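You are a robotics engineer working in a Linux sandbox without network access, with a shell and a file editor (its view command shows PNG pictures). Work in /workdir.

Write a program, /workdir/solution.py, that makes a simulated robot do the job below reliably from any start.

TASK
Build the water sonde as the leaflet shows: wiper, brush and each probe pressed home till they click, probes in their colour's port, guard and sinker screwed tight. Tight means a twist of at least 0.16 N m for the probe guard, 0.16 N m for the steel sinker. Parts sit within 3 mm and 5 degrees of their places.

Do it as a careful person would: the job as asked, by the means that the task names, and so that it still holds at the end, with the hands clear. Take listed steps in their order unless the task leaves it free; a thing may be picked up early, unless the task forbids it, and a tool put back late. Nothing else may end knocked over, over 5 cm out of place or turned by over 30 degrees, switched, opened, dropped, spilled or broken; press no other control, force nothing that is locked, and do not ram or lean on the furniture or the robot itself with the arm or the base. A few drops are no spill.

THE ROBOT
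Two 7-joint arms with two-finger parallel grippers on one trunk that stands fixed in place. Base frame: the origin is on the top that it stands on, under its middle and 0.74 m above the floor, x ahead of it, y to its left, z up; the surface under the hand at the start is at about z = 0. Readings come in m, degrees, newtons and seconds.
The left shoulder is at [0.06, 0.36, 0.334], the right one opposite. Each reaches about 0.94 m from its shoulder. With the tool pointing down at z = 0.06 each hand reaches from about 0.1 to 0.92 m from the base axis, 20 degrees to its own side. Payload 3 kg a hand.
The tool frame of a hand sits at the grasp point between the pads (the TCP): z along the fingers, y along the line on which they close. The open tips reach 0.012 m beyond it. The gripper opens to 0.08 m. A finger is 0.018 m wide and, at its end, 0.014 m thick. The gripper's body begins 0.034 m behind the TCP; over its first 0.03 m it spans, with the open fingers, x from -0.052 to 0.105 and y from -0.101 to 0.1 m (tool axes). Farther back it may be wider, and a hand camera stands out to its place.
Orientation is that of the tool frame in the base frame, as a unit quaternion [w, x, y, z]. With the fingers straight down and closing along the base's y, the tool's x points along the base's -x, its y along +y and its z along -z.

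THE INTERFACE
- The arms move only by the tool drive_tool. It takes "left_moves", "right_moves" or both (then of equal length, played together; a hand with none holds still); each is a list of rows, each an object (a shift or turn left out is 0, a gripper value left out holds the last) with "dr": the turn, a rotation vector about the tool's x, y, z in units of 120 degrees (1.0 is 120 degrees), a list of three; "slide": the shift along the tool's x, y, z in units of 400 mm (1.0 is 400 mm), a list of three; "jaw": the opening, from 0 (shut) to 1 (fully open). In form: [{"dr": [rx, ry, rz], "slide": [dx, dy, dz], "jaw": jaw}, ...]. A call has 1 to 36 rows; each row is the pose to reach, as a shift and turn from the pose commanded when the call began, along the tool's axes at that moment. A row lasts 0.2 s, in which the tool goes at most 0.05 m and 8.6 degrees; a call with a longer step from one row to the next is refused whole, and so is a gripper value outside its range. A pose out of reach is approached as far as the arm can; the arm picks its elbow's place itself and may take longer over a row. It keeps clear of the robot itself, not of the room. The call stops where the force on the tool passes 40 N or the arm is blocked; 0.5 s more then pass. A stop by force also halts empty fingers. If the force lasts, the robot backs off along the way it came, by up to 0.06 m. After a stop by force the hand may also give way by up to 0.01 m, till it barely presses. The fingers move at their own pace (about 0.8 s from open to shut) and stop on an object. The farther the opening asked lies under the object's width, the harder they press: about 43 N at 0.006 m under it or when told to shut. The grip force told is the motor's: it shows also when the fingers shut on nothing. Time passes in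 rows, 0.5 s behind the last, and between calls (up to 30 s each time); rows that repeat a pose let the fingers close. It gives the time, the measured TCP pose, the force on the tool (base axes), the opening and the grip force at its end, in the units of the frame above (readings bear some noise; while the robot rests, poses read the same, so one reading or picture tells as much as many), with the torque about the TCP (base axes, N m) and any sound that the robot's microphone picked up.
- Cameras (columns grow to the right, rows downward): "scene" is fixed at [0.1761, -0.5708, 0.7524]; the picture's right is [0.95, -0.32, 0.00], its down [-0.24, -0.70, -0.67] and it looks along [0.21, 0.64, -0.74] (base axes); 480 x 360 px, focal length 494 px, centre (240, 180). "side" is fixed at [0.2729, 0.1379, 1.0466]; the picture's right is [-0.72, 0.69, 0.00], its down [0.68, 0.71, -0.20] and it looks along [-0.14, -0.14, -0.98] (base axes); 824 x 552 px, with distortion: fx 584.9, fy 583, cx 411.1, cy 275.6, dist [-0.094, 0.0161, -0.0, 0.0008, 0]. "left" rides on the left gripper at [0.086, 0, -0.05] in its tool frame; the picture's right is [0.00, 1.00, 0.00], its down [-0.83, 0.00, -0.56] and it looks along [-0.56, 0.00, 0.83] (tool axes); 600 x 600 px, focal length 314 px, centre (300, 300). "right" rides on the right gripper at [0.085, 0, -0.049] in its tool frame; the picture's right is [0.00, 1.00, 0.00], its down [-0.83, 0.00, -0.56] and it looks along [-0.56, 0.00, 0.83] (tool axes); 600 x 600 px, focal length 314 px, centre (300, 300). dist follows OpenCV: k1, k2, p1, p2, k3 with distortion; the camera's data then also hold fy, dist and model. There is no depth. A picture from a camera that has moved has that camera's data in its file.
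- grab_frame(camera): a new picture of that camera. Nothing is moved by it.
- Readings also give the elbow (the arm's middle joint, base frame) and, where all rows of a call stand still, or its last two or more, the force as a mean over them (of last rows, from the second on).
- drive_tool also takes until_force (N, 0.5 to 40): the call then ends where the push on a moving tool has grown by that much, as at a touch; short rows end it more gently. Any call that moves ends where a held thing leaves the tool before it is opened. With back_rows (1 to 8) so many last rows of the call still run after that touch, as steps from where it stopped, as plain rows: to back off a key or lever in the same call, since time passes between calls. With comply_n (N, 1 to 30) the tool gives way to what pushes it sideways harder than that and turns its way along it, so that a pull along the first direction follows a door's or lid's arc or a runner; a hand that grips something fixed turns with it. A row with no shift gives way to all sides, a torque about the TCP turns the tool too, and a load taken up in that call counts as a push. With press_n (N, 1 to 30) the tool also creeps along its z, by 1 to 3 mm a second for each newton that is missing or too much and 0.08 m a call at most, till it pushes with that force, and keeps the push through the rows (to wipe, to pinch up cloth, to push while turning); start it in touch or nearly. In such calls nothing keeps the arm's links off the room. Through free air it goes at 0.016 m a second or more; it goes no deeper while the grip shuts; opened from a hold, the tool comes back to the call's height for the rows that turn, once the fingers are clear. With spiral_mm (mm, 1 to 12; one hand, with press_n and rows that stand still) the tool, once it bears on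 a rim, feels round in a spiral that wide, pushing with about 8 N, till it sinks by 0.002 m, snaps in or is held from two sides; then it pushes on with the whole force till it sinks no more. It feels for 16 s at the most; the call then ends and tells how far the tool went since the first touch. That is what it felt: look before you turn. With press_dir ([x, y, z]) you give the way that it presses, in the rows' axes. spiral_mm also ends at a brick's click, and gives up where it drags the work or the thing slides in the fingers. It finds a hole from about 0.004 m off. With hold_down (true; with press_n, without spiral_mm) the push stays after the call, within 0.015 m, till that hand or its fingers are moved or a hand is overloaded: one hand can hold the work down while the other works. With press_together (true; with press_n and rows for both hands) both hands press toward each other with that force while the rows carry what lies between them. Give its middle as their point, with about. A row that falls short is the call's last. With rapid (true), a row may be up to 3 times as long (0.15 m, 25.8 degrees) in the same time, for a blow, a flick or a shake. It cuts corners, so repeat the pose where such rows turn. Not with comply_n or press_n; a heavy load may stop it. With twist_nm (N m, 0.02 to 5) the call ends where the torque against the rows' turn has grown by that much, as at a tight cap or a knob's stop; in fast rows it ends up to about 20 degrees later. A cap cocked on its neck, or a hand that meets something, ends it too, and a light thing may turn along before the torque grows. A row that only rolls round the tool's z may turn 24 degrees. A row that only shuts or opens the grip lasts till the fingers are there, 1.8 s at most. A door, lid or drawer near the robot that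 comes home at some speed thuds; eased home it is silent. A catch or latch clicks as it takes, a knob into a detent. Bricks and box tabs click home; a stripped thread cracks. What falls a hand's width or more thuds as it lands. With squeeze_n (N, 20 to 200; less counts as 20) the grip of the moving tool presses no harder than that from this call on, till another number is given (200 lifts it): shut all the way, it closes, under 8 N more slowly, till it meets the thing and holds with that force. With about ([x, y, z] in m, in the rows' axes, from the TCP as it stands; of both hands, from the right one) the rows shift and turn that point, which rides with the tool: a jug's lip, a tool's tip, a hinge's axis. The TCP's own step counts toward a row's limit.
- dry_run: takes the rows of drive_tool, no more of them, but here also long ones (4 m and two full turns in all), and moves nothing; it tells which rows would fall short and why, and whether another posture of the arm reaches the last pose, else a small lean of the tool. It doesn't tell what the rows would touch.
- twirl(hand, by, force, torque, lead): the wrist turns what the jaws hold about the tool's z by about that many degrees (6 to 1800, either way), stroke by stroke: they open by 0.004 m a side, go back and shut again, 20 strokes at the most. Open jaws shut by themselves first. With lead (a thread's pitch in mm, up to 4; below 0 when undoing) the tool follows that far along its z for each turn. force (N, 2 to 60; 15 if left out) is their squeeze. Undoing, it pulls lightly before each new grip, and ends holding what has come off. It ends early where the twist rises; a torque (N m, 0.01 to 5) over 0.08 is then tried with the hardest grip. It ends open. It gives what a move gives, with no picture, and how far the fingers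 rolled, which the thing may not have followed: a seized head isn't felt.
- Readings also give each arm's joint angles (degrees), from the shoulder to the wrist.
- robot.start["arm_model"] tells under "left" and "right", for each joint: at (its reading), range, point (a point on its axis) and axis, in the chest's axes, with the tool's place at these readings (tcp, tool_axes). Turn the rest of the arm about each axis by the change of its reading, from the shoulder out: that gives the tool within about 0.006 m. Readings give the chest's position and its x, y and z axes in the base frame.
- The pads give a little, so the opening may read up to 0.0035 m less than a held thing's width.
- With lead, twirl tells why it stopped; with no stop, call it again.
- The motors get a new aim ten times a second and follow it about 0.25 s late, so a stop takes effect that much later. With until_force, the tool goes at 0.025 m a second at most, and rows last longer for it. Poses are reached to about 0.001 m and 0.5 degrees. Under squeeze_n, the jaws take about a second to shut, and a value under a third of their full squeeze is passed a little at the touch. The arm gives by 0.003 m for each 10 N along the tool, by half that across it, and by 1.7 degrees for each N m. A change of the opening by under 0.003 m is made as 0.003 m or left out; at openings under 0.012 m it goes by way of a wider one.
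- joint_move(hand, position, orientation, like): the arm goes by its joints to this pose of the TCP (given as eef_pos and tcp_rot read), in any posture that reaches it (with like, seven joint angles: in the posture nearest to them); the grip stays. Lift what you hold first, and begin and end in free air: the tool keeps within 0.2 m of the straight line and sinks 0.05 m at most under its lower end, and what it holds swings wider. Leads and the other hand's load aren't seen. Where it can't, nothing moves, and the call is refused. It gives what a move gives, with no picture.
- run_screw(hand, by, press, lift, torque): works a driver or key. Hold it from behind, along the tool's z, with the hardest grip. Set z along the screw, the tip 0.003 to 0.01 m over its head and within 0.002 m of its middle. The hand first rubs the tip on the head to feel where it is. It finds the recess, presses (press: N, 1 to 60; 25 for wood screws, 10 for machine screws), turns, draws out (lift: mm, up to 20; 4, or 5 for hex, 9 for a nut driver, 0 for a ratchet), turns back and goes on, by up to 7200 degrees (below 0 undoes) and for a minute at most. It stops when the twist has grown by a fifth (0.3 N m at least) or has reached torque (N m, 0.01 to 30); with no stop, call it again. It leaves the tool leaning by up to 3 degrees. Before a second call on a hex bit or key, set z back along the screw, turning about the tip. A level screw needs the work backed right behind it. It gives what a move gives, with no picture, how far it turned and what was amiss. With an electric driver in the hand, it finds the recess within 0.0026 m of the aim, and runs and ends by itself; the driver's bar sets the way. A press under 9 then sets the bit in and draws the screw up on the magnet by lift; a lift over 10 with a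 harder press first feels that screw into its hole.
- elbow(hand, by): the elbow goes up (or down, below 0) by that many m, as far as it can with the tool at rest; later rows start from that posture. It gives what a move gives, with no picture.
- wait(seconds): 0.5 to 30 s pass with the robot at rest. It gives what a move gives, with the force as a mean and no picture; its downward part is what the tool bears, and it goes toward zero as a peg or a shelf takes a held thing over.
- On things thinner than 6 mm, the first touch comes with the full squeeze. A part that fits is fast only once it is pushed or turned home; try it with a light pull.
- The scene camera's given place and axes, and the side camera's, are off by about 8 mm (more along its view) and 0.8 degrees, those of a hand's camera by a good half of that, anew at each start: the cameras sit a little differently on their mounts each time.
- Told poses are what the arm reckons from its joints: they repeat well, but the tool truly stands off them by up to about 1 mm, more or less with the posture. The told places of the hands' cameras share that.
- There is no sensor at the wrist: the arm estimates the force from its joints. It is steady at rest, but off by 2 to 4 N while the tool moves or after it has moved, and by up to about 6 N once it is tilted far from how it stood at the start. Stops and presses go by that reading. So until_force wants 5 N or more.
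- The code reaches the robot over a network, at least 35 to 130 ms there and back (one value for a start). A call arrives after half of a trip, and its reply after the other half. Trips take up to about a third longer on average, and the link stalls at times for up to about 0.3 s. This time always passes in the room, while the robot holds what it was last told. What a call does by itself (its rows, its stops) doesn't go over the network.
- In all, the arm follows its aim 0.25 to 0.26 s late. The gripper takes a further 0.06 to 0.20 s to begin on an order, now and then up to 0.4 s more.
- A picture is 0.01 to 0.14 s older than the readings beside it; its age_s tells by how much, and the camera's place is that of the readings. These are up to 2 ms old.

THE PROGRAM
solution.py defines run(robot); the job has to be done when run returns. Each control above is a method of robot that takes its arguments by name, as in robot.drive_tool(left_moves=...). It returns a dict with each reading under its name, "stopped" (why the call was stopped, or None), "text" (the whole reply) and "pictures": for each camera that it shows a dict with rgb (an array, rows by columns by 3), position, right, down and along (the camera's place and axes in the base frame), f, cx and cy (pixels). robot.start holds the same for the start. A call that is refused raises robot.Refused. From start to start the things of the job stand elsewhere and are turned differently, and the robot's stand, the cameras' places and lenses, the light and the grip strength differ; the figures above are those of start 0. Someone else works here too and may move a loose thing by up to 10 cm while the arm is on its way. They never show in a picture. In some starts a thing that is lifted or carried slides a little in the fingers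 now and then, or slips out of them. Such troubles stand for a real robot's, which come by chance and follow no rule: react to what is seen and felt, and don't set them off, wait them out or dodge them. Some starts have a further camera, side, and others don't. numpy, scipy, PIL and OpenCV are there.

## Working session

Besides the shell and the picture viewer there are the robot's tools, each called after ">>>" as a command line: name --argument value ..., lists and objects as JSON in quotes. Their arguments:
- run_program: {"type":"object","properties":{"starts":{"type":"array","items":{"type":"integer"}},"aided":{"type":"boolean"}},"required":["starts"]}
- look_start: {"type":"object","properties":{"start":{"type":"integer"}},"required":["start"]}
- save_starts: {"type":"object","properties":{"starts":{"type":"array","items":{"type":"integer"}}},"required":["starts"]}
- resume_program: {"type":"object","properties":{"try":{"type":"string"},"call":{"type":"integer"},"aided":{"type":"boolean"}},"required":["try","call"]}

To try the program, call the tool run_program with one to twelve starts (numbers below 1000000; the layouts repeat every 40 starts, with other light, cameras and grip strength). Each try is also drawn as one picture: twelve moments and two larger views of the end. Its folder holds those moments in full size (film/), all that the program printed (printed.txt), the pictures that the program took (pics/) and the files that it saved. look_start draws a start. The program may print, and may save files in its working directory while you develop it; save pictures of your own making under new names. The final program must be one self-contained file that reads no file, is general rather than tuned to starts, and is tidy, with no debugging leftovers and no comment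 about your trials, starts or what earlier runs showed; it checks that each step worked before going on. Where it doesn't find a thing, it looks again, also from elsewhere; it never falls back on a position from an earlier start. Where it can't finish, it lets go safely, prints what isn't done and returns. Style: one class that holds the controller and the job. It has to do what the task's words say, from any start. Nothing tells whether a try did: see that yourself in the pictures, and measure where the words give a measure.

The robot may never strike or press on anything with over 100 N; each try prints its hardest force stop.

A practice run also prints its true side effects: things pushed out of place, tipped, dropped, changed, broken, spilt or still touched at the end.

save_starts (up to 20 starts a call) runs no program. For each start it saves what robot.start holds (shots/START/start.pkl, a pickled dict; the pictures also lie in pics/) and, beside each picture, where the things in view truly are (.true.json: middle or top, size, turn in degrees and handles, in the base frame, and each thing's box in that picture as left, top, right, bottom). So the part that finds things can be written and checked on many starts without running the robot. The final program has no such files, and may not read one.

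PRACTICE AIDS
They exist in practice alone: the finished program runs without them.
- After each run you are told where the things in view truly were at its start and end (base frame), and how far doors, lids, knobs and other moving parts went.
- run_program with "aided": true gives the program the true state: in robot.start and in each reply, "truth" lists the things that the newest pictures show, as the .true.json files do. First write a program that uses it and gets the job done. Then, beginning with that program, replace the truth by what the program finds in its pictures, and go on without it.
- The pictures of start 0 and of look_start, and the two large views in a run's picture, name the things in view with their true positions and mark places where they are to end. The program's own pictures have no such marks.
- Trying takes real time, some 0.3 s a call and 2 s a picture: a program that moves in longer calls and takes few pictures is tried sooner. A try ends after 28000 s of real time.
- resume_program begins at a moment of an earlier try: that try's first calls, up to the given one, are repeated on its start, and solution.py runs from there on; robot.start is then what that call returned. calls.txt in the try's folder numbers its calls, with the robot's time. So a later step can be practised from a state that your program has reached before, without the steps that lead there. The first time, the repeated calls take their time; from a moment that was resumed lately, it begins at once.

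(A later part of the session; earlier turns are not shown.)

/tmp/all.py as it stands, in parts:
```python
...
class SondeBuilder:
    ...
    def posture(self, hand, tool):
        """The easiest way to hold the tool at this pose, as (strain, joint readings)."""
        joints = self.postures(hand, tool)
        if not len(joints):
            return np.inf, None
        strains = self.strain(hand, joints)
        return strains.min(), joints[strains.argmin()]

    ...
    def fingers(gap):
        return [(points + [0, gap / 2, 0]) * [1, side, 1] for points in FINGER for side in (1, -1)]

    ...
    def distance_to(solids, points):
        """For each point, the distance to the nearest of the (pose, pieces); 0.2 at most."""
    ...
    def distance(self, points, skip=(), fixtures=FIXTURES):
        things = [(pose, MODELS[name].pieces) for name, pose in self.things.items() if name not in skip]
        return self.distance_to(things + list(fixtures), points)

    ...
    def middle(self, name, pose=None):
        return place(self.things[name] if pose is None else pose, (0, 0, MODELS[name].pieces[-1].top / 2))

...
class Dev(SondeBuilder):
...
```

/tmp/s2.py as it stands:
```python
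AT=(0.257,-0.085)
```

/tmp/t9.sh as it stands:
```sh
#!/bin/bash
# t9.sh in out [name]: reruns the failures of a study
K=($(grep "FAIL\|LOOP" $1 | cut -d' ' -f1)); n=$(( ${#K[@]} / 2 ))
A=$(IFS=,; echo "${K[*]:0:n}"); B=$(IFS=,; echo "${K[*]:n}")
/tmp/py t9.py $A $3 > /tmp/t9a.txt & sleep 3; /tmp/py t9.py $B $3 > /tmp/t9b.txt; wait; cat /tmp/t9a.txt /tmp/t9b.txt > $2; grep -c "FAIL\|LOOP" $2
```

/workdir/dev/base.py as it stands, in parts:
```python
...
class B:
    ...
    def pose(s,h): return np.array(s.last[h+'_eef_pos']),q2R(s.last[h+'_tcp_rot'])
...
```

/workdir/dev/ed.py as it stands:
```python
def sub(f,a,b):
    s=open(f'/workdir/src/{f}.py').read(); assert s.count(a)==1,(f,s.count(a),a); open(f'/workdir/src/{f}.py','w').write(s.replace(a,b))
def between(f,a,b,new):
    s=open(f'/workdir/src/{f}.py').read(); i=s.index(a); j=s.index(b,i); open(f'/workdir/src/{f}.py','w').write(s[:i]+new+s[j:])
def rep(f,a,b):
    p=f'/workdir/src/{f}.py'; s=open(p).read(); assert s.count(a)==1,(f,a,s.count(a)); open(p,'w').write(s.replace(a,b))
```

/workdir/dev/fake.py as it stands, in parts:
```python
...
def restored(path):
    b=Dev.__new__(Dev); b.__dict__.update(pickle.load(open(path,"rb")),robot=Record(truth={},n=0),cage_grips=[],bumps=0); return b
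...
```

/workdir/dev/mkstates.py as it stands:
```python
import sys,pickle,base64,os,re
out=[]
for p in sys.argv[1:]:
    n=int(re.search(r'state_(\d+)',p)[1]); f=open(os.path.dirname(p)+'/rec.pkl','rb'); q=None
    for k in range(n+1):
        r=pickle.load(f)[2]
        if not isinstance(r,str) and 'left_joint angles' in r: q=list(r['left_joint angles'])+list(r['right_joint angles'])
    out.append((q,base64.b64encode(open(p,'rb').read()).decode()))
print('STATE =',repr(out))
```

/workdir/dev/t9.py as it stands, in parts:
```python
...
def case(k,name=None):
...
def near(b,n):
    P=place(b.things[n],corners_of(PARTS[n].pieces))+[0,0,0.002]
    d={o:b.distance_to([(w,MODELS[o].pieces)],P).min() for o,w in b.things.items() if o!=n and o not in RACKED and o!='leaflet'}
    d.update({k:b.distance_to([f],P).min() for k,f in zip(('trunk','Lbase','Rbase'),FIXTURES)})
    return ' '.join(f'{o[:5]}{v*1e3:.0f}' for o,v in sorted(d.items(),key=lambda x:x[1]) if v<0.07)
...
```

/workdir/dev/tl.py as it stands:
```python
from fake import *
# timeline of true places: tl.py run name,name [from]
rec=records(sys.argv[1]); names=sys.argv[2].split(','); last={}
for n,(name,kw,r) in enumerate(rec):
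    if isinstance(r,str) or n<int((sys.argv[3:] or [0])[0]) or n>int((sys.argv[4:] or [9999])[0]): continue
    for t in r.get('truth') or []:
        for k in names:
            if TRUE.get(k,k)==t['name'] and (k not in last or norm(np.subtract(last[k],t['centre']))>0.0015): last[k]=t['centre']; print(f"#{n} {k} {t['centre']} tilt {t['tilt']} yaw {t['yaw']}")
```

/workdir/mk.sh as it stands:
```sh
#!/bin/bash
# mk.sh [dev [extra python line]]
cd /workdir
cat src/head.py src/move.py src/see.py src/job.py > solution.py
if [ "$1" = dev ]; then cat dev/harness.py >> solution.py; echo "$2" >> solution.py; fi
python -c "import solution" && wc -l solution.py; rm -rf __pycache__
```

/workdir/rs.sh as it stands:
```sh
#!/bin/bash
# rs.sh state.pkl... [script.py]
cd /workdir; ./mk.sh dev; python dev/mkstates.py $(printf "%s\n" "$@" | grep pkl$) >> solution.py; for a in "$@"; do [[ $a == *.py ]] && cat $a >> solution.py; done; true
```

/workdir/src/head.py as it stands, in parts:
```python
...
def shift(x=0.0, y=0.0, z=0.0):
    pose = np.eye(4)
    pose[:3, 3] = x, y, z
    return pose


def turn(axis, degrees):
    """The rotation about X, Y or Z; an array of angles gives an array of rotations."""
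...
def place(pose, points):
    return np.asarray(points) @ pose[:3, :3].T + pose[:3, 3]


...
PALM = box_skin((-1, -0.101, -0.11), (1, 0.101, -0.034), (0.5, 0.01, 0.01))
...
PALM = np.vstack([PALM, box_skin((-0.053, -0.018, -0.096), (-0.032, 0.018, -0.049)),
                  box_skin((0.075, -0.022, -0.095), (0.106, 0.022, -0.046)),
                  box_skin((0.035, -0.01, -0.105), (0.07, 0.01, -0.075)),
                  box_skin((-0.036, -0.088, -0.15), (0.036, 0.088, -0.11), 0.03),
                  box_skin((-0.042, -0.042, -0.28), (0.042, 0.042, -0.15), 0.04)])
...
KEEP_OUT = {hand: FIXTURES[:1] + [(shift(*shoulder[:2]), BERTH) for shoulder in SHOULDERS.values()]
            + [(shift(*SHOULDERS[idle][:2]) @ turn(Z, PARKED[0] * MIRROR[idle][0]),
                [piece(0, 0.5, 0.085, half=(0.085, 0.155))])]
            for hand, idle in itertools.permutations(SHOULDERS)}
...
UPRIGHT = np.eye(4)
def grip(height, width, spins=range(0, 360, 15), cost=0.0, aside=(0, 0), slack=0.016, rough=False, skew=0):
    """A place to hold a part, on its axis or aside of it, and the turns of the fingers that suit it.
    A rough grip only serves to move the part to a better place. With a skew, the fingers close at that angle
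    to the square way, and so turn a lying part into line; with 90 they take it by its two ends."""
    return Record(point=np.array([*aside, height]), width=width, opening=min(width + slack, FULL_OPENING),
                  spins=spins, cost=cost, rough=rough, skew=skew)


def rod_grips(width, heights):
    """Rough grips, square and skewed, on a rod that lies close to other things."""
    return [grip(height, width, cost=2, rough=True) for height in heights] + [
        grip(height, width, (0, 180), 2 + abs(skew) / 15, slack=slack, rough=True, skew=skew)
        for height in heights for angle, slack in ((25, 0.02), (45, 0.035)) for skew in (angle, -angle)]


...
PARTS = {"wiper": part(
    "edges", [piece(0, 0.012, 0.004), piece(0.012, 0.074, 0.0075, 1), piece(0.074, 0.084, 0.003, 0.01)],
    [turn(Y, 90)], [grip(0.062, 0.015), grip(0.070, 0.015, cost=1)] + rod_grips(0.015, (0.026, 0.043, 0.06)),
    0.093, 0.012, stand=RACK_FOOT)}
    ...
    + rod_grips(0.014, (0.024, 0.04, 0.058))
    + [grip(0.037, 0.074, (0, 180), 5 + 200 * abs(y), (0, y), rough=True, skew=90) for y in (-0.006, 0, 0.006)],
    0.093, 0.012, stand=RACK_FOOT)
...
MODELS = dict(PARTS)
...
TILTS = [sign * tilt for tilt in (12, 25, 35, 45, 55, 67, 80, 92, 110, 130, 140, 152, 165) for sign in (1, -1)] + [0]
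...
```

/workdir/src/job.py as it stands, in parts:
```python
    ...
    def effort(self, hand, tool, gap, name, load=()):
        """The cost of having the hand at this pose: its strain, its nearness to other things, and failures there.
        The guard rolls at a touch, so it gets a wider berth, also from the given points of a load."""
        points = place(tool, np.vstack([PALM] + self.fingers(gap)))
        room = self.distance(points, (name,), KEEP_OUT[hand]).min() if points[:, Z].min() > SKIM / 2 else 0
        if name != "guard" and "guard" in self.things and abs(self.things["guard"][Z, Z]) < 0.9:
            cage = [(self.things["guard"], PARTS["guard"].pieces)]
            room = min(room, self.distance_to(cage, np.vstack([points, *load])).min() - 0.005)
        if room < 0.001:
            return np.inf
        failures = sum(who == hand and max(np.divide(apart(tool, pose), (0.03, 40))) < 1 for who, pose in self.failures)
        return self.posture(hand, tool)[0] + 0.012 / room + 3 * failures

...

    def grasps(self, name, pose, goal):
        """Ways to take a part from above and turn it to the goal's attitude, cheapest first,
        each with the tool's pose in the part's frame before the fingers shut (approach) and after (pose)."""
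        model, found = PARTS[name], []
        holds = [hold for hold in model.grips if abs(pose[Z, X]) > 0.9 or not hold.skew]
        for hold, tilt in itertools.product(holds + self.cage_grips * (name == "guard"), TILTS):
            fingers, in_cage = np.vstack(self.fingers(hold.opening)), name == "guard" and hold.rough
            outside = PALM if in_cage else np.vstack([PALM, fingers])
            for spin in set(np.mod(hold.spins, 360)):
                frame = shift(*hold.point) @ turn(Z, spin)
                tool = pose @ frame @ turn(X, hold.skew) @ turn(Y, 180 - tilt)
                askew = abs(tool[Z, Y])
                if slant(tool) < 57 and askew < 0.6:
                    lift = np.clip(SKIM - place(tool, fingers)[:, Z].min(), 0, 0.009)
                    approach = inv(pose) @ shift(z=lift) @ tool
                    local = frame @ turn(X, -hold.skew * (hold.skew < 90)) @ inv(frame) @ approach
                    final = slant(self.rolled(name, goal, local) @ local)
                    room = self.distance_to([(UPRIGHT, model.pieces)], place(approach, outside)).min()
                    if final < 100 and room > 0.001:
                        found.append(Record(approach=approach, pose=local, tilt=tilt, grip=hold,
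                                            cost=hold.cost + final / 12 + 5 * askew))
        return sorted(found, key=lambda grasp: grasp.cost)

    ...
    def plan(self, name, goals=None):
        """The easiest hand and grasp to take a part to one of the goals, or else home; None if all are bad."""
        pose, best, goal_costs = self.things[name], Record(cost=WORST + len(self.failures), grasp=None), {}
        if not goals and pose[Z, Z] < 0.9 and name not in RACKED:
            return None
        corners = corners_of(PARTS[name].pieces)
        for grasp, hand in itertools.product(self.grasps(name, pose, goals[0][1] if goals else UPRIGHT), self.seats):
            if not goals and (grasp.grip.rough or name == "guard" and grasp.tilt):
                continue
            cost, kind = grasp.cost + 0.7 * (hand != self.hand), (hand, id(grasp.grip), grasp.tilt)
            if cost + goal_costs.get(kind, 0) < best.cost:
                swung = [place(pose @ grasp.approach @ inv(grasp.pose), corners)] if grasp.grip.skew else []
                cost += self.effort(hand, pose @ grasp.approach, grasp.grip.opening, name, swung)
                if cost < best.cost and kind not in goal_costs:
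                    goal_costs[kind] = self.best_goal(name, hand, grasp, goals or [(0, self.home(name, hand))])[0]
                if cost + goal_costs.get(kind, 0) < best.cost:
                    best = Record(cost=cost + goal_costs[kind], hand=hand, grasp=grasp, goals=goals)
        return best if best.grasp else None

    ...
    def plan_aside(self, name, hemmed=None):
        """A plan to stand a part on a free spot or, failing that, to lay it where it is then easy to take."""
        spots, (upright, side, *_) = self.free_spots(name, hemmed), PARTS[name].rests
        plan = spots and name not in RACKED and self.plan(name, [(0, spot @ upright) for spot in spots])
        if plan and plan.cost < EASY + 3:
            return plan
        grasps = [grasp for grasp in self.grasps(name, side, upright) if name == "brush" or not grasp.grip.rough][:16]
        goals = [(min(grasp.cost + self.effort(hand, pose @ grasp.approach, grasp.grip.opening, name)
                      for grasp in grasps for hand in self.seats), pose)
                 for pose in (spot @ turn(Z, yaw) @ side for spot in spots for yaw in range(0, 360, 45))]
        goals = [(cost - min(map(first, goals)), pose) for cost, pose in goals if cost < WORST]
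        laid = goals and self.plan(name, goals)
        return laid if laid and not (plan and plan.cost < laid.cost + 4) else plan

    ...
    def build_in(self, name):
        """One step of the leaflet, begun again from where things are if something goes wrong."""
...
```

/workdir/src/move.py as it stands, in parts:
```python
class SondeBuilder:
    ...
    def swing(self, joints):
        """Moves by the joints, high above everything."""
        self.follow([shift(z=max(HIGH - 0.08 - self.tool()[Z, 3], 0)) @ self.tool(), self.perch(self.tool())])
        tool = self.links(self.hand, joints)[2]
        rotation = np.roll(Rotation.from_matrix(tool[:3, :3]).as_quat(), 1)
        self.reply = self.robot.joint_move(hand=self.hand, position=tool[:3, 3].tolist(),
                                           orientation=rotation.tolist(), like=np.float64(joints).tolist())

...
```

View /tmp/a.png

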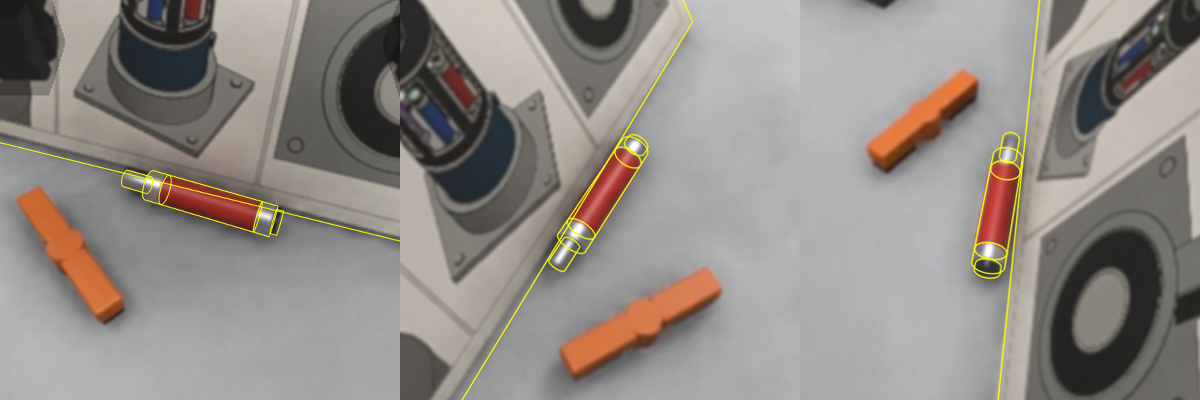

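```bash
cd /workdir; cat > /tmp/a.py <<'E'
from fake import *
import fake
b=restored('/workdir/runs/041_start211/state_57.pkl'); b.failures=[]
n='red probe'; b.things[n]=shift(0.4838,0.029)@turn(Z,-88.5)@PARTS[n].rests[1]; b.things['brush']=shift(0.548,-0.257)
p=b.things[n]
for g in b.grasps(n,p,PARTS[n].rests[1]):
    T=p@g.approach
    if g.grip.skew==90 and abs(abs(g.tilt)-92)<30 and T[X,3]<0.483 and T[X,X]<0:
        f=b.distance(place(T,np.vstack(b.fingers(0.08))),(n,)).min(); P=place(T,PALM)
        d={o:round(b.distance_to([(w,MODELS[o].pieces)],P).min(),4) for o,w in b.things.items() if o in('sonde','leaflet','easel','wiper')}
        print(T[:3,3],T[:3,Z].round(2),g.tilt,f'{f:.4f}',*d.items(),[round(b.posture(h,T)[0],1) for h in b.seats],round(g.cost,1))
print(len([g for g in b.grasps(n,p,PARTS[n].rests[1]) if g.grip.skew==90]))
E
/tmp/py /tmp/a.py
```

```text
54
```

```bash
cd /workdir; sed -i 's/ and T\[X,3\]<0.483 and T\[X,X\]<0//' /tmp/a.py; /tmp/py /tmp/a.py | sed 's/np.float64//g' | cut -c1-200
```

```text
[0.4838 0.029  0.0159] [-0.34 -0.01 -0.94] 110 0.0016 ('sonde', (0.1025)) ('leaflet', (0.0)) ('easel', (0.0)) ('wiper', (0.1562)) [(48.2), (48.3)] 5.0
[0.4838 0.029  0.0149] [ 0.17  0.   -0.98] 80 0.0000 ('sonde', (0.0672)) ('leaflet', (0.001)) ('easel', (0.0)) ('wiper', (0.1155)) [(0.7), (0.5)] 5.0
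[0.4838 0.029  0.0149] [-0.17 -0.   -0.98] -80 0.0000 ('sonde', (0.0896)) ('leaflet', (0.0)) ('easel', (0.0)) ('wiper', (0.1463)) [(3.0), (3.1)] 5.0
[0.4838 0.029  0.0159] [ 0.34  0.01 -0.94] -110 0.0000 ('sonde', (0.0581)) ('leaflet', (0.0)) ('easel', (0.0)) ('wiper', (0.0825)) [(1.6), (1.1)] 5.0
[0.4838 0.029  0.0159] [-0.39 -0.01 -0.92] -67 0.0023 ('sonde', (0.1063)) ('leaflet', (0.0)) ('easel', (0.0)) ('wiper', (0.1609)) [(73.7), (73.7)] 5.2
[0.4838 0.029  0.0138] [-0.03 -0.   -1.  ] 92 0.0000 ('sonde', (0.0796)) ('leaflet', (0.0)) ('easel', (0.0)) ('wiper', (0.1365)) [(0.4), (0.4)] 5.2
[0.4838 0.029  0.0138] [ 0.03  0.   -1.  ] -92 0.0000 ('sonde', (0.0751)) ('leaflet', (0.0)) ('easel', (0.0)) ('wiper', (0.1301)) [(0.4), (0.4)] 5.2
[0.4838 0.029  0.0159] [ 0.39  0.01 -0.92] 67 0.0000 ('sonde', (0.0551)) ('leaflet', (0.0)) ('easel', (0.0)) ('wiper', (0.0712)) [(2.7), (1.4)] 5.2
[0.4778 0.0288 0.0159] [-0.34 -0.01 -0.94] 110 0.0075 ('sonde', (0.0972)) ('leaflet', (0.0)) ('easel', (0.0)) ('wiper', (0.1495)) [(34.9), (35.0)] 6.2
[0.4898 0.0292 0.0159] [-0.34 -0.01 -0.94] 110 0.0000 ('sonde', (0.108)) ('leaflet', (0.0)) ('easel', (0.0)) ('wiper', (0.1661)) [(63.6), (63.7)] 6.2
[0.4778 0.0288 0.0149] [ 0.17  0.   -0.98] 80 0.0026 ('sonde', (0.0615)) ('leaflet', (0.0)) ('easel', (0.0)) ('wiper', (0.1097)) [(0.7), (0.6)] 6.2
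[0.4778 0.0288 0.0149] [-0.17 -0.   -0.98] -80 0.0051 ('sonde', (0.0842)) ('leaflet', (0.0)) ('easel', (0.0)) ('wiper', (0.1404)) [(0.7), (0.8)] 6.2
[0.4778 0.0288 0.0159] [ 0.34  0.01 -0.94] -110 0.0027 ('sonde', (0.0525)) ('leaflet', (0.0)) ('easel', (0.0)) ('wiper', (0.0772)) [(1.7), (1.1)] 6.2
[0.4898 0.0292 0.0149] [ 0.17  0.   -0.98] 80 0.0000 ('sonde', (0.073)) ('leaflet', (0.0)) ('easel', (0.0)) ('wiper', (0.1214)) [(0.7), (0.5)] 6.2
[0.4898 0.0292 0.0149] [-0.17 -0.   -0.98] -80 0.0000 ('sonde', (0.0951)) ('leaflet', (0.0)) ('easel', (0.0)) ('wiper', (0.1523)) [(7.5), (7.6)] 6.2
[0.4898 0.0292 0.0159] [ 0.34  0.01 -0.94] -110 0.0000 ('sonde', (0.0637)) ('leaflet', (0.0)) ('easel', (0.0)) ('wiper', (0.0879)) [(1.5), (1.1)] 6.2
[0.4778 0.0288 0.0159] [-0.39 -0.01 -0.92] -67 0.0079 ('sonde', (0.101)) ('leaflet', (0.0)) ('easel', (0.0)) ('wiper', (0.1526)) [(57.0), (57.0)] 6.4
[0.4778 0.0288 0.0138] [-0.03 -0.   -1.  ] 92 0.0033 ('sonde', (0.0741)) ('leaflet', (0.0)) ('easel', (0.0)) ('wiper', (0.1305)) [(0.4), (0.4)] 6.4
[0.4778 0.0288 0.0138] [ 0.03  0.   -1.  ] -92 0.0027 ('sonde', (0.0695)) ('leaflet', (0.0)) ('easel', (0.0)) ('wiper', (0.1241)) [(0.4), (0.4)] 6.4
[0.4898 0.0292 0.0159] [-0.39 -0.01 -0.92] -67 0.0000 ('sonde', (0.1118)) ('leaflet', (0.0)) ('easel', (0.0)) ('wiper', (0.2)) [(92.5), (92.6)] 6.4
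[0.4898 0.0292 0.0138] [-0.03 -0.   -1.  ] 92 0.0000 ('sonde', (0.0852)) ('leaflet', (0.0)) ('easel', (0.0)) ('wiper', (0.1425)) [(0.4), (0.4)] 6.4
[0.4898 0.0292 0.0138] [ 0.03  0.   -1.  ] -92 0.0000 ('sonde', (0.0808)) ('leaflet', (0.0)) ('easel', (0.0)) ('wiper', (0.1361)) [(0.4), (0.4)] 6.4
[0.4778 0.0288 0.0159] [ 0.39  0.01 -0.92] 67 0.0027 ('sonde', (0.0494)) ('leaflet', (0.0)) ('easel', (0.0)) ('wiper', (0.0659)) [(2.1), (1.5)] 6.4
[0.4898 0.0292 0.0159] [ 0.39  0.01 -0.92] 67 0.0000 ('sonde', (0.0604)) ('leaflet', (0.0)) ('easel', (0.0)) ('wiper', (0.0766)) [(2.2), (1.3)] 6.4
54
```

```bash
cd /workdir; cat > /tmp/e.py <<'E'
from ed import *
rep('head','''rough=True, skew=90) for y in (-0.006, 0, 0.006)],''','''rough=True, skew=skew)
       for y in (-0.006, 0, 0.006) for skew in (90, -90)],''')
rep('job','''(hold.skew < 90)''','''(abs(hold.skew) < 90)''')
rep('job','''0.012 / room +''','''min(0.012 / room, 6) +''')
E
/tmp/py /tmp/e.py; /tmp/t9.sh /tmp/t9_1.txt /tmp/t9_2.txt; cat /tmp/t9_2.txt
```

```text
16
1 18 gre [0.24 0.16] 0.0 169 rack2 | rx[90]92:11L>r55:7 8s
4 29 pur [ 0.42 -0.13] 0.0 -90 easel29 brush39 sonde53 | (brush)rx:10S>FAIL 17s
5 26 blu [0.14 0.04] 0.0 -151 guard0 rack7 trunk42 sonde59 | (guard)l35:6S>lx80:7L>l55:14 19s
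15 37 blu [ 0.21 -0.04] 0.0 65 guard0 sonde2 | (guard)rx67:11S>lx[45]92:10L>r45:9 20s
17 29 pur [ 0.39 -0.05] 0.0 -77 brush1 sonde24 easel54 | FAIL 23s
21 12 blu [0.17 0.32] 0.0 -7 Lbase3 rack7 | FAIL 5s
25 20 wip [0.05 0.02] 0.0 94 trunk1 | FAIL 5s
35 4 yel [0.26 0.15] 0.0 -8 rack1 sonde70 | rx[-90]80:10L>r45:6 8s
39 39 gre [ 0.12 -0.3 ] 0.0 141 Rbase2 | (guard)r35:4S>FAIL 12s
47 3 blu [ 0.22 -0.06] 0.0 103 sonde7 guard14 | (guard)r45:5S>lx[90]-80:11L>r67:13 21s
52 38 gre [0.26 0.18] 0.0 -11 sonde0 rack15 | FAIL 7s
53 30 wip [0.26 0.28] 0.0 -15 rack0 | FAIL 6s
62 17 gre [0.06 0.02] 0.0 77 trunk4 | FAIL 5s
78 29 yel [0.32 0.15] 0.0 -40 rack1 | rx[90]-92:13L>r45:6 8s
80 36 blu [0.44 0.09] 0.0 -81 easel28 rack55 | FAIL 6s
86 38 gre [0.49 0.13] 0.0 -94 easel28 | FAIL 7s
87 24 gre [0.13 0.42] 0.0 -74 Lbase1 | FAIL 6s
89 34 gre [0.28 0.13] 0.0 -156 rack0 sonde44 guard60 | rx[90]-110:13L>l45:8 9s
91 29 red [0.34 0.06] 0.0 -128 rack2 sonde59 brush62 | rx[-90]-92:13L>r45:8 11s
96 33 blu [ 0.21 -0.17] 0.0 -109 sonde2 guard34 | rx[90]-140:18L>r55:10 12s
100 30 pur [0.33 0.08] 0.0 3 sonde1 guard37 rack56 | (guard)r67:7S>r55:11 11s
105 11 gre [ 0.49 -0.02] 0.0 94 easel29 brush55 | rx[90]-80:14L>r45:6 10s
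107 4 gre [0.38 0.11] 0.0 83 sonde23 rack45 easel62 | rx[90]-92:18L>l55:9 9s
112 7 wip [ 0.05 -0.03] 0.0 -130 trunk7 rack57 | FAIL 5s
113 11 wip [0.44 0.1 ] 0.0 -125 brush2 easel46 sonde67 rack68 | (brush)rx-12:12S>l67:10 27s
116 9 red [ 0.37 -0.66] 0.0 -163 guard2 sonde40 sinke68 | (guard)r35:6S>rx[-25]-92:6L>r45:6 11s
124 35 blu [0.44 0.18] 0.0 111 easel29 | FAIL 7s
125 18 pur [0.47 0.15] 0.0 -79 easel36 | rx[-90]-80:11L>r45:8 10s
126 12 wip [0.21 0.16] 0.0 112 sonde2 rack2 | FAIL 5s
133 20 pur [0.07 0.02] 0.0 -89 trunk13 | rx[-90]-140:13L>r45:9 8s
141 15 blu [ 0.49 -0.06] 0.0 -106 easel37 | rx[-90]92:15L>r45:9 12s
143 36 yel [0.45 0.01] 0.0 106 easel28 | FAIL 6s
144 12 blu [0.32 0.22] 0.0 82 rack0 sonde14 | FAIL 6s
```

```bash
cd /workdir; cat > /tmp/a.py <<'E'
from t9 import *
def show(b,n):
    p=b.things[n]; out=[]
    for g in b.grasps(n,p,PARTS[n].rests[1]):
        T=p@g.approach
        if not g.grip.rough: continue
        for h in b.seats:
            pm=b.distance(place(T,PALM),(n,),KEEP_OUT[h]).min()
            if pm>0 and place(T,PALM)[:,Z].min()>0.001:
                F=np.vstack(b.fingers(g.grip.opening)); f=[b.distance(place(T,F*(s,1,1)),(n,),KEEP_OUT[h]).min() for s in (1,0.7,0.4)]
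                out.append((b.posture(h,T)[0]+g.cost+(0 if f[2]>0 else 20),f'{h} skew{g.grip.skew} tilt{g.tilt} pt{g.grip.point} palm {pm:.3f} fing {np.round(f,4)} low {place(T,F)[:,Z].min():.4f} strain {b.posture(h,T)[0]:.1f}'))
    for c,t in sorted(out)[:3]: print('   ',round(c,1),t)
for k in map(int,sys.argv[1:]):
    s,b,n=case(k); print(k,n,b.middle(n).round(3),near(b,n)); show(b,n)
E
/tmp/py /tmp/a.py 86 143 124 80 4 87 39 21 62 53 144
```

```text
86 green probe [0.494 0.131 0.007] easel28
    7.5 left skew-90 tilt-80 pt[ 0.    -0.006  0.037] palm 0.007 fing [0.     0.0015 0.0035] low 0.0015 strain 1.3
    7.6 right skew-90 tilt-80 pt[ 0.    -0.006  0.037] palm 0.007 fing [0.     0.0015 0.0035] low 0.0015 strain 1.4
    10.3 right skew-90 tilt110 pt[ 0.    -0.006  0.037] palm 0.011 fing [0.     0.0013 0.003 ] low 0.0015 strain 4.1
143 yellow probe [0.45  0.011 0.007] easel28
    45.0 left skew-90 tilt55 pt[ 0.    -0.006  0.037] palm 0.003 fing [0. 0. 0.] low 0.0009 strain 18.8
    47.9 left skew-90 tilt55 pt[0.    0.    0.037] palm 0.002 fing [0. 0. 0.] low 0.0009 strain 22.9
    49.2 right skew-90 tilt55 pt[ 0.    -0.006  0.037] palm 0.003 fing [0. 0. 0.] low 0.0009 strain 23.0
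124 blue probe [0.445 0.18  0.007] easel29
    5.8 left skew45 tilt-92 pt[0.    0.    0.058] palm 0.000 fing [0.     0.     0.0007] low 0.0015 strain 0.7
    5.8 right skew45 tilt-92 pt[0.    0.    0.058] palm 0.000 fing [0.     0.     0.0007] low 0.0015 strain 0.7
    6.8 right skew90 tilt-80 pt[0.    0.006 0.037] palm 0.010 fing [0.     0.     0.0002] low 0.0015 strain 0.6
80 blue probe [0.443 0.089 0.007] easel28 rack55
    7.5 left skew-90 tilt-80 pt[ 0.    -0.006  0.037] palm 0.007 fing [0.0006 0.0027 0.0047] low 0.0015 strain 1.3
    14.2 left skew-90 tilt110 pt[ 0.    -0.006  0.037] palm 0.001 fing [0.0007 0.0025 0.0042] low 0.0015 strain 8.0
    24.6 left skew90 tilt55 pt[ 0.    -0.006  0.037] palm 0.003 fing [0.0011 0.0022 0.0033] low 0.0009 strain 18.4
4 purple probe [ 0.419 -0.133  0.007] easel29 brush39 sonde53
87 green probe [0.129 0.421 0.007] Lbase1
39 green probe [ 0.123 -0.296  0.007] Rbase2
21 blue probe [0.167 0.319 0.007] Lbase3 rack7
62 green probe [0.064 0.017 0.007] trunk4
    inf left skew0 tilt45 pt[0.    0.    0.058] palm 0.002 fing [0.     0.0004 0.002 ] low 0.0011 strain inf
53 wiper [0.258 0.284 0.007] rack0
    26.6 right skew45 tilt-80 pt[0.   0.   0.06] palm 0.001 fing [0. 0. 0.] low 0.0015 strain 0.8
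    27.8 right skew-45 tilt67 pt[0.    0.    0.043] palm 0.001 fing [0. 0. 0.] low 0.0015 strain 0.9
    27.8 right skew45 tilt-67 pt[0.    0.    0.043] palm 0.001 fing [0. 0. 0.] low 0.0015 strain 0.9
144 blue probe [0.318 0.221 0.007] rack0 sonde14
    23.6 right skew0 tilt-80 pt[0.    0.    0.058] palm 0.017 fing [0. 0. 0.] low 0.0015 strain 0.7
    23.6 right skew0 tilt80 pt[0.    0.    0.058] palm 0.009 fing [0. 0. 0.] low 0.0015 strain 0.7
    23.6 right skew0 tilt-80 pt[0.   0.   0.04] palm 0.014 fing [0. 0. 0.] low 0.0015 strain 0.7
```

```bash
cd /workdir; cat > /tmp/e.py <<'E'
from ed import *
rep('head','''for y in (-0.006, 0, 0.006) for skew''','''for y in (0, 0.006, -0.006, 0.009, -0.009) for skew''')
rep('job','''    def grasps(self, name, pose, goal):''','''    def grasps(self, name, pose, goal, rough):''')
rep('job','''        holds = [hold for hold in model.grips if abs(pose[Z, X]) > 0.9 or not hold.skew]
        for hold, tilt in itertools.product(holds + self.cage_grips * (name == "guard"), TILTS):
''','''        holds = [hold for hold in model.grips + self.cage_grips * (name == "guard")
                 if (rough or not hold.rough) and (abs(pose[Z, X]) > 0.9 or not hold.skew)]
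        for hold, tilt in itertools.product(holds, TILTS):
''')
rep('job','''        for grasp, hand in itertools.product(self.grasps(name, pose, goals[0][1] if goals else UPRIGHT), self.seats):
            if not goals and (grasp.grip.rough or name == "guard" and grasp.tilt):
''','''        grasps = self.grasps(name, pose, goals[0][1] if goals else UPRIGHT, rough=bool(goals))
        for grasp, hand in itertools.product(grasps, self.seats):
            if not goals and name == "guard" and grasp.tilt:
''')
rep('job','''[grasp for grasp in self.grasps(name, side, upright) if name == "brush" or not grasp.grip.rough][:16]''','''self.grasps(name, side, upright, rough=name == "brush")[:16]''')
E
/tmp/py /tmp/e.py; grep -n "^  #15[6-9]\|^  #16[0-2]" runs/041_start211/log.txt | cut -c1-120; echo "AT=(0.39,-0.08)" > /tmp/s2.py;  cat > /tmp/s4.py <<'E'
def SCRIPT(b):
    b.hand='right'; name='red probe'
    b.lost.add(name); b.rests[name]=PARTS[name].rests; b.things[name]=shift(*AT)
    b.build_in(name)
    ERR={'yellow probe':(-6,0),'green probe':(0,0.004),'blue probe':(-4,0.001),'purple probe':(6,0),'brush':(3,0.003)}
    old=Dev.check_hold
    def spoiled(s):
        old(s)
        if s.held.name in ERR:
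            a,x=ERR.pop(s.held.name); s.held.pose=s.held.pose@turn(Y,a)@shift(x=x)
    Dev.check_hold=spoiled
    for n in list(PARTS)[:7]: b.build_in(n)
E
./rs.sh runs/041_start211/state_57.pkl /tmp/s4.py /tmp/s2.py; grep -n "^21[0-5] " runs/041_start211/calls.txt; head -3 runs/041_start211/calls.txt; wc -l runs/041_start211/calls.txt
```

```text
164:  #156 t327.8 r 3  p[0.2866 -0.0346 0.2489] F[1 0 -3] Tz0.37 g0.0127 q[23 -21 18 158 70 55 -126]
165:  #158 t330.7 r 22  p[0.4277 -0.0868 0.2028] F[1 -1 -2] Tz0.36 g0.0 q[11 2 13 140 50 57 -59] heard: thud stopped in 
168:  #159 t331.9 r 1  p[0.4277 -0.0867 0.2031] F[1 -2 -2] Tz0.37 g0.022 q[11 2 13 140 50 57 -59]
169:  #160 t333.1 r 3  p[0.4280 -0.0870 0.3037] F[0 -1 -3] Tz0.14 g0.022 q[10 -9 12 136 46 69 -49]
170:  #162 t336.5 r 10  p[0.4725 -0.1508 0.3291] F[1 -0 -0] Tz0.11 g0.0798 q[7 -9 20 127 1 72 -12]
1506 solution.py
210:210 328.0 s dry_run
211:211 330.7 s drive_tool
212:212 331.9 s drive_tool
213:213 333.1 s drive_tool
214:214 333.3 s dry_run
215:215 336.5 s drive_tool
1 1.6 s drive_tool
2 4.3 s joint_move
3 4.4 s dry_run
390 runs/041_start211/calls.txt
```

>>> resume_program --try "041_start211" --call 213 --aided true

```text
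start 211: the program ran to its end; ended at 1355 s after 666 calls; force stops 2, the hardest at 40 N; side effects: none; picture: runs/042_start211/film.png
truly, at the start (base frame, m): wiper motor middle [0.335, 0.214, 0.052], turned -114.0 degrees; acidity probe middle [0.401, 0.239, 0.047], turned -114.0 degrees; conductivity probe middle [0.375, 0.305, 0.047], turned -114.0 degrees; oxygen probe middle [0.38, 0.193, 0.047], turned -114.0 degrees; turbidity probe middle [0.355, 0.259, 0.047], turned -114.0 degrees; nitrate probe middle [0.421, 0.285, 0.047], turned -114.0 degrees; wiper brush middle [0.44, 0.07, 0.008], turned -120.0 degrees; probe guard middle [0.216, -0.178, 0.043], turned 156.0 degrees; steel sinker middle [0.483, -0.193, 0.011], turned -15.0 degrees; leaflet middle [0.586, 0.112, 0.133], turned -87.0 degrees; extraction cartridge middle [0.295, 0.441, 0.047], turned -90.0 degrees; bleed knob middle [0.39, 0.46, 0.01], turned -90.0 degrees; extraction cartridge middle [0.295, 0.487, 0.047], turned -90.0 degrees; probe block middle [0.378, 0.249, 0.011], turned -114.0 degrees; vacuum gauge middle [0.4, 0.55, 0.017], turned -90.0 degrees; extraction cartridge middle [0.295, 0.533, 0.047], turned -90.0 degrees
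truly, at the end (base frame, m): wiper motor middle [0.29, 0.0, 0.135], turned -116.0 degrees; acidity probe middle [0.26, 0.0, 0.13], turned -10.0 degrees; conductivity probe middle [0.281, -0.028, 0.13], turned -20.0 degrees; oxygen probe middle [0.315, -0.018, 0.13], turned -35.0 degrees; turbidity probe middle [0.312, 0.016, 0.13], turned 127.0 degrees; nitrate probe middle [0.281, 0.027, 0.13], turned -38.0 degrees; wiper brush middle [0.29, 0.0, 0.176], turned 91.0 degrees; probe guard middle [0.216, -0.178, 0.043], turned 156.0 degrees; steel sinker middle [0.483, -0.193, 0.011], turned -15.0 degrees; probe block middle [0.38, 0.24, 0.011], turned -114.0 degrees; leaflet middle [0.596, 0.11, 0.133], turned -89.0 degrees
Trouble with the red probe: it slipped out of the fingers
Trouble with the purple probe: it did not find its seat
Trouble with the purple probe: it is not where it was
Trouble with the brush: it slipped out of the fingers
Trouble with the brush: it slipped out of the fingers
time 1355.0
```

```bash
cd /workdir; grep -v "^  #" runs/042_start211/log.txt | grep -v "^held.*#.*true.*tilt 90\|^find\|note sinker" | cut -c1-120 | head -90; /tmp/py tl.py 042_start211 "leaflet,probe block" | grep -v "0.74" | head -20| cut -c1-150
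```

```text
===== red probe after call 0
note yellow probe [0.3799 0.1841 0.01  ] err[-1.1 0.1 0.0] yaw 0.0 true -114.0 tilt 0
note green probe [0.3545 0.2509 0.01  ] err[-2.5 -0.1 0.0] yaw 0.0 true -115.0 tilt 0
note blue probe [0.401  0.2304 0.01  ] err[-1.0 0.4 0.0] yaw 0.0 true -114.0 tilt 0
note purple probe [0.4212 0.2754 0.01  ] err[-1.8 -0.6 0.0] yaw 0.0 true -114.0 tilt 0
note yellow probe [0.382  0.1839 0.01  ] err[1.0 -0.1 0.0] yaw 0.0 true -114.0 tilt 0
note green probe [0.3567 0.2506 0.01  ] err[-0.3 -0.4 0.0] yaw 0.0 true -115.0 tilt 0
note blue probe [0.4025 0.2297 0.01  ] err[0.5 -0.3 0.0] yaw 0.0 true -114.0 tilt 0
note purple probe [0.4232 0.276  0.01  ] err[0.2 -0.0 0.0] yaw 0.0 true -114.0 tilt 0
note red probe [0.3191 0.2643 0.0069] err[-0.2 -0.7 -0.1] yaw 133.1 true 44.0 tilt 90
hover red probe #27 r0.90 d [1.6 2.  0. ] err[0.7 0.5 -0.1] yaw 134.7 true 44.0 tilt 90
note red probe [0.3207 0.2662 0.0069] err[0.7 0.5 -0.1] yaw 134.7 true 44.0 tilt 90
plan red probe 0 right tilt -92 w 0.014 skew 0 cost 14.3 1.5s
plan red probe 17 right tilt -92 w 0.014 skew 0 cost 4.3 2.1s
hover red probe #39 r0.93 d [-0.1  0.2  0. ] err[0.7 0.8 -0.1] yaw 134.4 true 44.0 tilt 90
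note red probe [ 0.525  -0.2336  0.0072] err[0.3 -0.6 0.0] yaw -44.6 true -135.0 tilt 90
note red probe [ 0.5862 -0.2908  0.0069] err[6.8 -6.9 -0.1] yaw 135.5 true -135.0 tilt 90
hover red probe #59 r0.90 d [ 0.2 -0.2  0. ] err[7.1 -7.0 -0.1] yaw 135.2 true -135.0 tilt 90
note red probe [ 0.5268 -0.2316  0.0068] err[-0.0 0.3 -0.7] yaw -44.9 true -135.0 tilt 90
plan red probe 0 right tilt -80 w 0.014 skew 0 cost 10.2 2.6s
hover red probe #70 r0.91 d [-0.2  0.7  0. ] err[-0.1 1.1 -0.7] yaw -44.7 true -135.0 tilt 90
RECOVER
note red probe [ 0.5261 -0.2317  0.2225] err[-19.6 26.3 215.1] yaw -44.7 true -142.0 tilt 90
note red probe [ 0.6014 -0.3204  0.0069] err[6.3 -7.5 -0.1] yaw 128.7 true -142.0 tilt 90
hover red probe #92 r0.90 d [0.7 0.3 0. ] err[6.8 -7.4 -0.1] yaw 129.1 true -142.0 tilt 90
note red probe [ 0.5492 -0.2547  0.0069] err[0.4 0.5 -0.1] yaw -51.2 true -142.0 tilt 90
plan red probe 0 right tilt 45 w 0.014 skew 0 cost 7.5 2.3s
hover red probe #103 r0.92 d [-0.2  0.3  0. ] err[0.0 0.6 -0.1] yaw -51.7 true -142.0 tilt 90
held red probe #112 r0.76 d [ 0.5  0.7 -0.4] err[1.0 1.2 -0.6] yaw 117.3 true -20.0 tilt 0
note red probe [ 0.2814 -0.027   0.0927] err[0.2 0.7 -0.3] yaw 117.4 true -20.0 tilt 0
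===== yellow probe after call 119
plan yellow probe 0 right tilt 0 w 0.014 skew 0 cost 2.8 4.1s
hover yellow probe #124 r0.93 d [0.  1.5 0. ] err[1.0 1.5 0.0] yaw 0.0 true -114.0 tilt 0
held yellow probe #131 r0.69 d [ 0.3  0.7 -0.9] err[-1.5 1.4 -1.0] yaw 81.6 true -35.0 tilt 0
note yellow probe [ 0.3145 -0.0166  0.0908] err[-0.4 1.1 -2.2] yaw 81.4 true -35.0 tilt 3
===== green probe after call 182
plan green probe 0 right tilt 0 w 0.014 skew 0 cost 2.5 2.5s
hover green probe #185 r0.90 d [-0.5  0.8  0. ] err[-0.9 0.4 0.0] yaw 0.0 true -115.0 tilt 0
held green probe #192 r0.67 d [-0.3  0.3  0. ] err[0.2 0.3 0.3] yaw -116.5 true 128.0 tilt 0
note green probe [0.3154 0.0198 0.0923] err[3.2 3.4 -0.7] yaw -116.8 true 127.0 tilt 3
===== blue probe after call 255
plan blue probe 0 right tilt 0 w 0.014 skew 0 cost 2.4 3.8s
hover blue probe #259 r0.93 d [-0.3  0.4  0. ] err[0.2 0.1 0.0] yaw 0.0 true -114.0 tilt 0
held blue probe #267 r0.67 d [0.1 0.4 0.1] err[0.5 0.4 -0.1] yaw 99.4 true -13.0 tilt 0
note blue probe [0.261  0.0005 0.0921] err[0.7 0.4 -0.9] yaw 98.7 true -10.0 tilt 2
===== purple probe after call 314
plan purple probe 0 right tilt 0 w 0.014 skew 0 cost 5.2 8.9s
hover purple probe #317 r0.89 d [0.5 0.  0. ] err[0.6 -0.0 0.0] yaw 0.0 true -114.0 tilt 0
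held purple probe #324 r0.70 d [0.4 0.1 0.3] err[0.3 0.5 -0.0] yaw 135.4 true 23.0 tilt 0
RECOVER
note purple probe [0.424  0.2756 0.0191] err[3.1 -2.3 -2.9] yaw -9.3 true -119.0 tilt 11
note purple probe [0.4252 0.208  0.01  ] err[-1.8 9.0 40.0] yaw 0.0 true 154.0 tilt 90
note purple probe [0.4489 0.2391 0.0069] err[5.7 6.9 -0.1] yaw -116.0 true 154.0 tilt 90
hover purple probe #434 r0.89 d [-1.6  0.1  0. ] err[4.3 6.9 -0.1] yaw -115.7 true 154.0 tilt 90
note purple probe [0.4111 0.1636 0.0069] err[0.1 -2.0 -0.1] yaw 64.4 true 154.0 tilt 90
note brush [0.4402 0.0687 0.    ] err[0.2 -1.3 -0.3] yaw 60.1 true -120.0 tilt 0
plan purple probe 0 None 0.3s
plan purple probe 17 right tilt 92 w 0.074 skew 90 cost 10.4 4.5s
hover purple probe #448 r-0.00 d [-5. -5.  0.] err[-33.9 26.0 -0.1] yaw 64.4 true 159.0 tilt 90
RECOVER
note purple probe [0.4501 0.1723 0.01  ] err[-5.9 6.3 40.0] yaw 0.0 true 159.0 tilt 90
note purple probe [0.443  0.1302 0.0069] err[0.6 -1.4 -0.1] yaw 68.4 true 159.0 tilt 90
hover purple probe #462 r0.88 d [ 0.6 -0.7  0. ] err[0.8 -1.9 -0.1] yaw 69.0 true 159.0 tilt 90
note purple probe [0.443  0.1299 0.0069] err[0.6 -1.7 -0.1] yaw 68.3 true 159.0 tilt 90
note brush [0.4402 0.0684 0.    ] err[0.2 -1.6 -0.3] yaw 59.8 true -120.0 tilt 0
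plan purple probe 0 None 0.3s
plan purple probe 17 left tilt 92 w 0.014 skew 45 cost 8.6 3.2s
hover purple probe #474 r0.91 d [-0.6 -0.1  0. ] err[0.4 -1.9 -0.1] yaw 67.7 true 159.0 tilt 90
note purple probe [ 0.5235 -0.2328  0.0069] err[-1.4 1.0 -3.2] yaw -45.2 true 34.0 tilt 84
note purple probe [ 0.5531 -0.2706  0.01  ] err[2.1 -10.6 40.0] yaw 0.0 true 44.0 tilt 90
note purple probe [ 0.5251 -0.2339  0.0069] err[0.2 -0.1 -0.1] yaw -45.1 true 44.0 tilt 90
hover purple probe #496 r0.90 d [0.5 0.3 0. ] err[0.6 0.1 -0.1] yaw -45.4 true 44.0 tilt 90
note purple probe [ 0.5256 -0.2336  0.0069] err[0.6 0.1 -0.1] yaw -45.3 true 44.0 tilt 90
plan purple probe 0 right tilt 45 w 0.014 skew 0 cost 6.9 1.4s
hover purple probe #507 r0.92 d [-0.8  0.3  0. ] err[-0.0 0.5 -0.1] yaw -45.0 true 44.0 tilt 90
held purple probe #518 r0.74 d [ 0.6 -0.2 -0.4] err[0.1 1.8 -1.4] yaw -71.6 true -38.0 tilt 4
note purple probe [0.281  0.0276 0.0918] err[-0.1 0.8 -1.2] yaw -71.6 true -38.0 tilt 0
===== brush after call 569
note brush [0.4397 0.0696 0.    ] err[-0.3 -0.4 -0.3] yaw 59.7 true -120.0 tilt 0
plan brush 0 left tilt 0 w 0.068 skew 0 cost 9.0 0.3s
plan brush 4 left tilt 0 w 0.068 skew 0 cost 6.7 4.3s
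hover brush #583 r0.87 d [-0.4 -0.8  0. ] err[-0.7 -1.3 -0.3] yaw 59.6 true -120.0 tilt 0
RECOVER
note brush [0.4227 0.0522 0.19  ] err[-22.4 12.1 189.7] yaw 34.4 true -174.0 tilt 0
note brush [0.445  0.0383 0.    ] err[0.0 -1.7 -0.3] yaw 5.5 true -174.0 tilt 0
hover brush #600 r0.89 d [0.4 0.  0. ] err[0.4 -1.7 -0.3] yaw 5.8 true -174.0 tilt 0
held brush #600 r0.90 d [ 0.4  0.4 -0.8] err[0.4 -1.7 -1.1] yaw 5.7 true -174.0 tilt 0
held brush #600 r0.86 d [0.6 0.8 1.1] err[0.3 -4.9 0.7] yaw 95.8 true -174.0 tilt 0
held brush #600 r0.61 d [ 1.6  4.  16.7] err[1.0 -3.3 16.6] yaw 81.0 true -174.0 tilt 0
held brush #600 r0.90 d [ 0.   0.1 -0.8] err[0.4 -1.8 -1.0] yaw 5.7 true -174.0 tilt 0
#0 leaflet [0.586, 0.112, 0.133] tilt 0 yaw -87.0
#1 leaflet [0.586, 0.112, 0.133] tilt 0 yaw -87.0
#2 leaflet [0.586, 0.112, 0.133] tilt 0 yaw -87.0
#3 leaflet [0.586, 0.112, 0.133] tilt 0 yaw -87.0
#4 leaflet [0.586, 0.112, 0.133] tilt 0 yaw -87.0
#5 leaflet [0.586, 0.112, 0.133] tilt 0 yaw -87.0
#5 probe block [0.38, 0.24, 0.011] tilt 0 yaw -114.0
#6 leaflet [0.586, 0.112, 0.133] tilt 0 yaw -87.0
#7 leaflet [0.586, 0.112, 0.133] tilt 0 yaw -87.0
#11 leaflet [0.586, 0.112, 0.133] tilt 0 yaw -87.0
#12 leaflet [0.586, 0.112, 0.133] tilt 0 yaw -87.0
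#13 leaflet [0.586, 0.112, 0.133] tilt 0 yaw -87.0
#20 leaflet [0.586, 0.112, 0.133] tilt 0 yaw -87.0
#21 leaflet [0.586, 0.112, 0.133] tilt 0 yaw -87.0
#22 leaflet [0.586, 0.112, 0.133] tilt 0 yaw -87.0
#45 leaflet [0.586, 0.112, 0.133] tilt 0 yaw -87.0
#46 leaflet [0.586, 0.112, 0.133] tilt 0 yaw -87.0
#47 leaflet [0.586, 0.112, 0.133] tilt 0 yaw -87.0
#48 leaflet [0.586, 0.112, 0.133] tilt 0 yaw -87.0
#49 leaflet [0.586, 0.112, 0.133] tilt 0 yaw -87.0Traceback (most recent call last):
  File "/workdir/dev/tl.py", line 8, in <module>
    if TRUE.get(k,k)==t['name'] and (k not in last or norm(np.subtract(last[k],t['centre']))>0.0015): last[k]=t['centre']; print(f"#{n} {k} {t['centre']} tilt {t['tilt']} yaw {t['yaw']}")
                                                                                                                           ~~~~~^^^^^^^^^^^^^^^^^^^^^^^^^^^^^^^^^^^^^^^^^^^^^^^^^^^^^^^^^^^
BrokenPipeError: [Errno 32] Broken pipe
```

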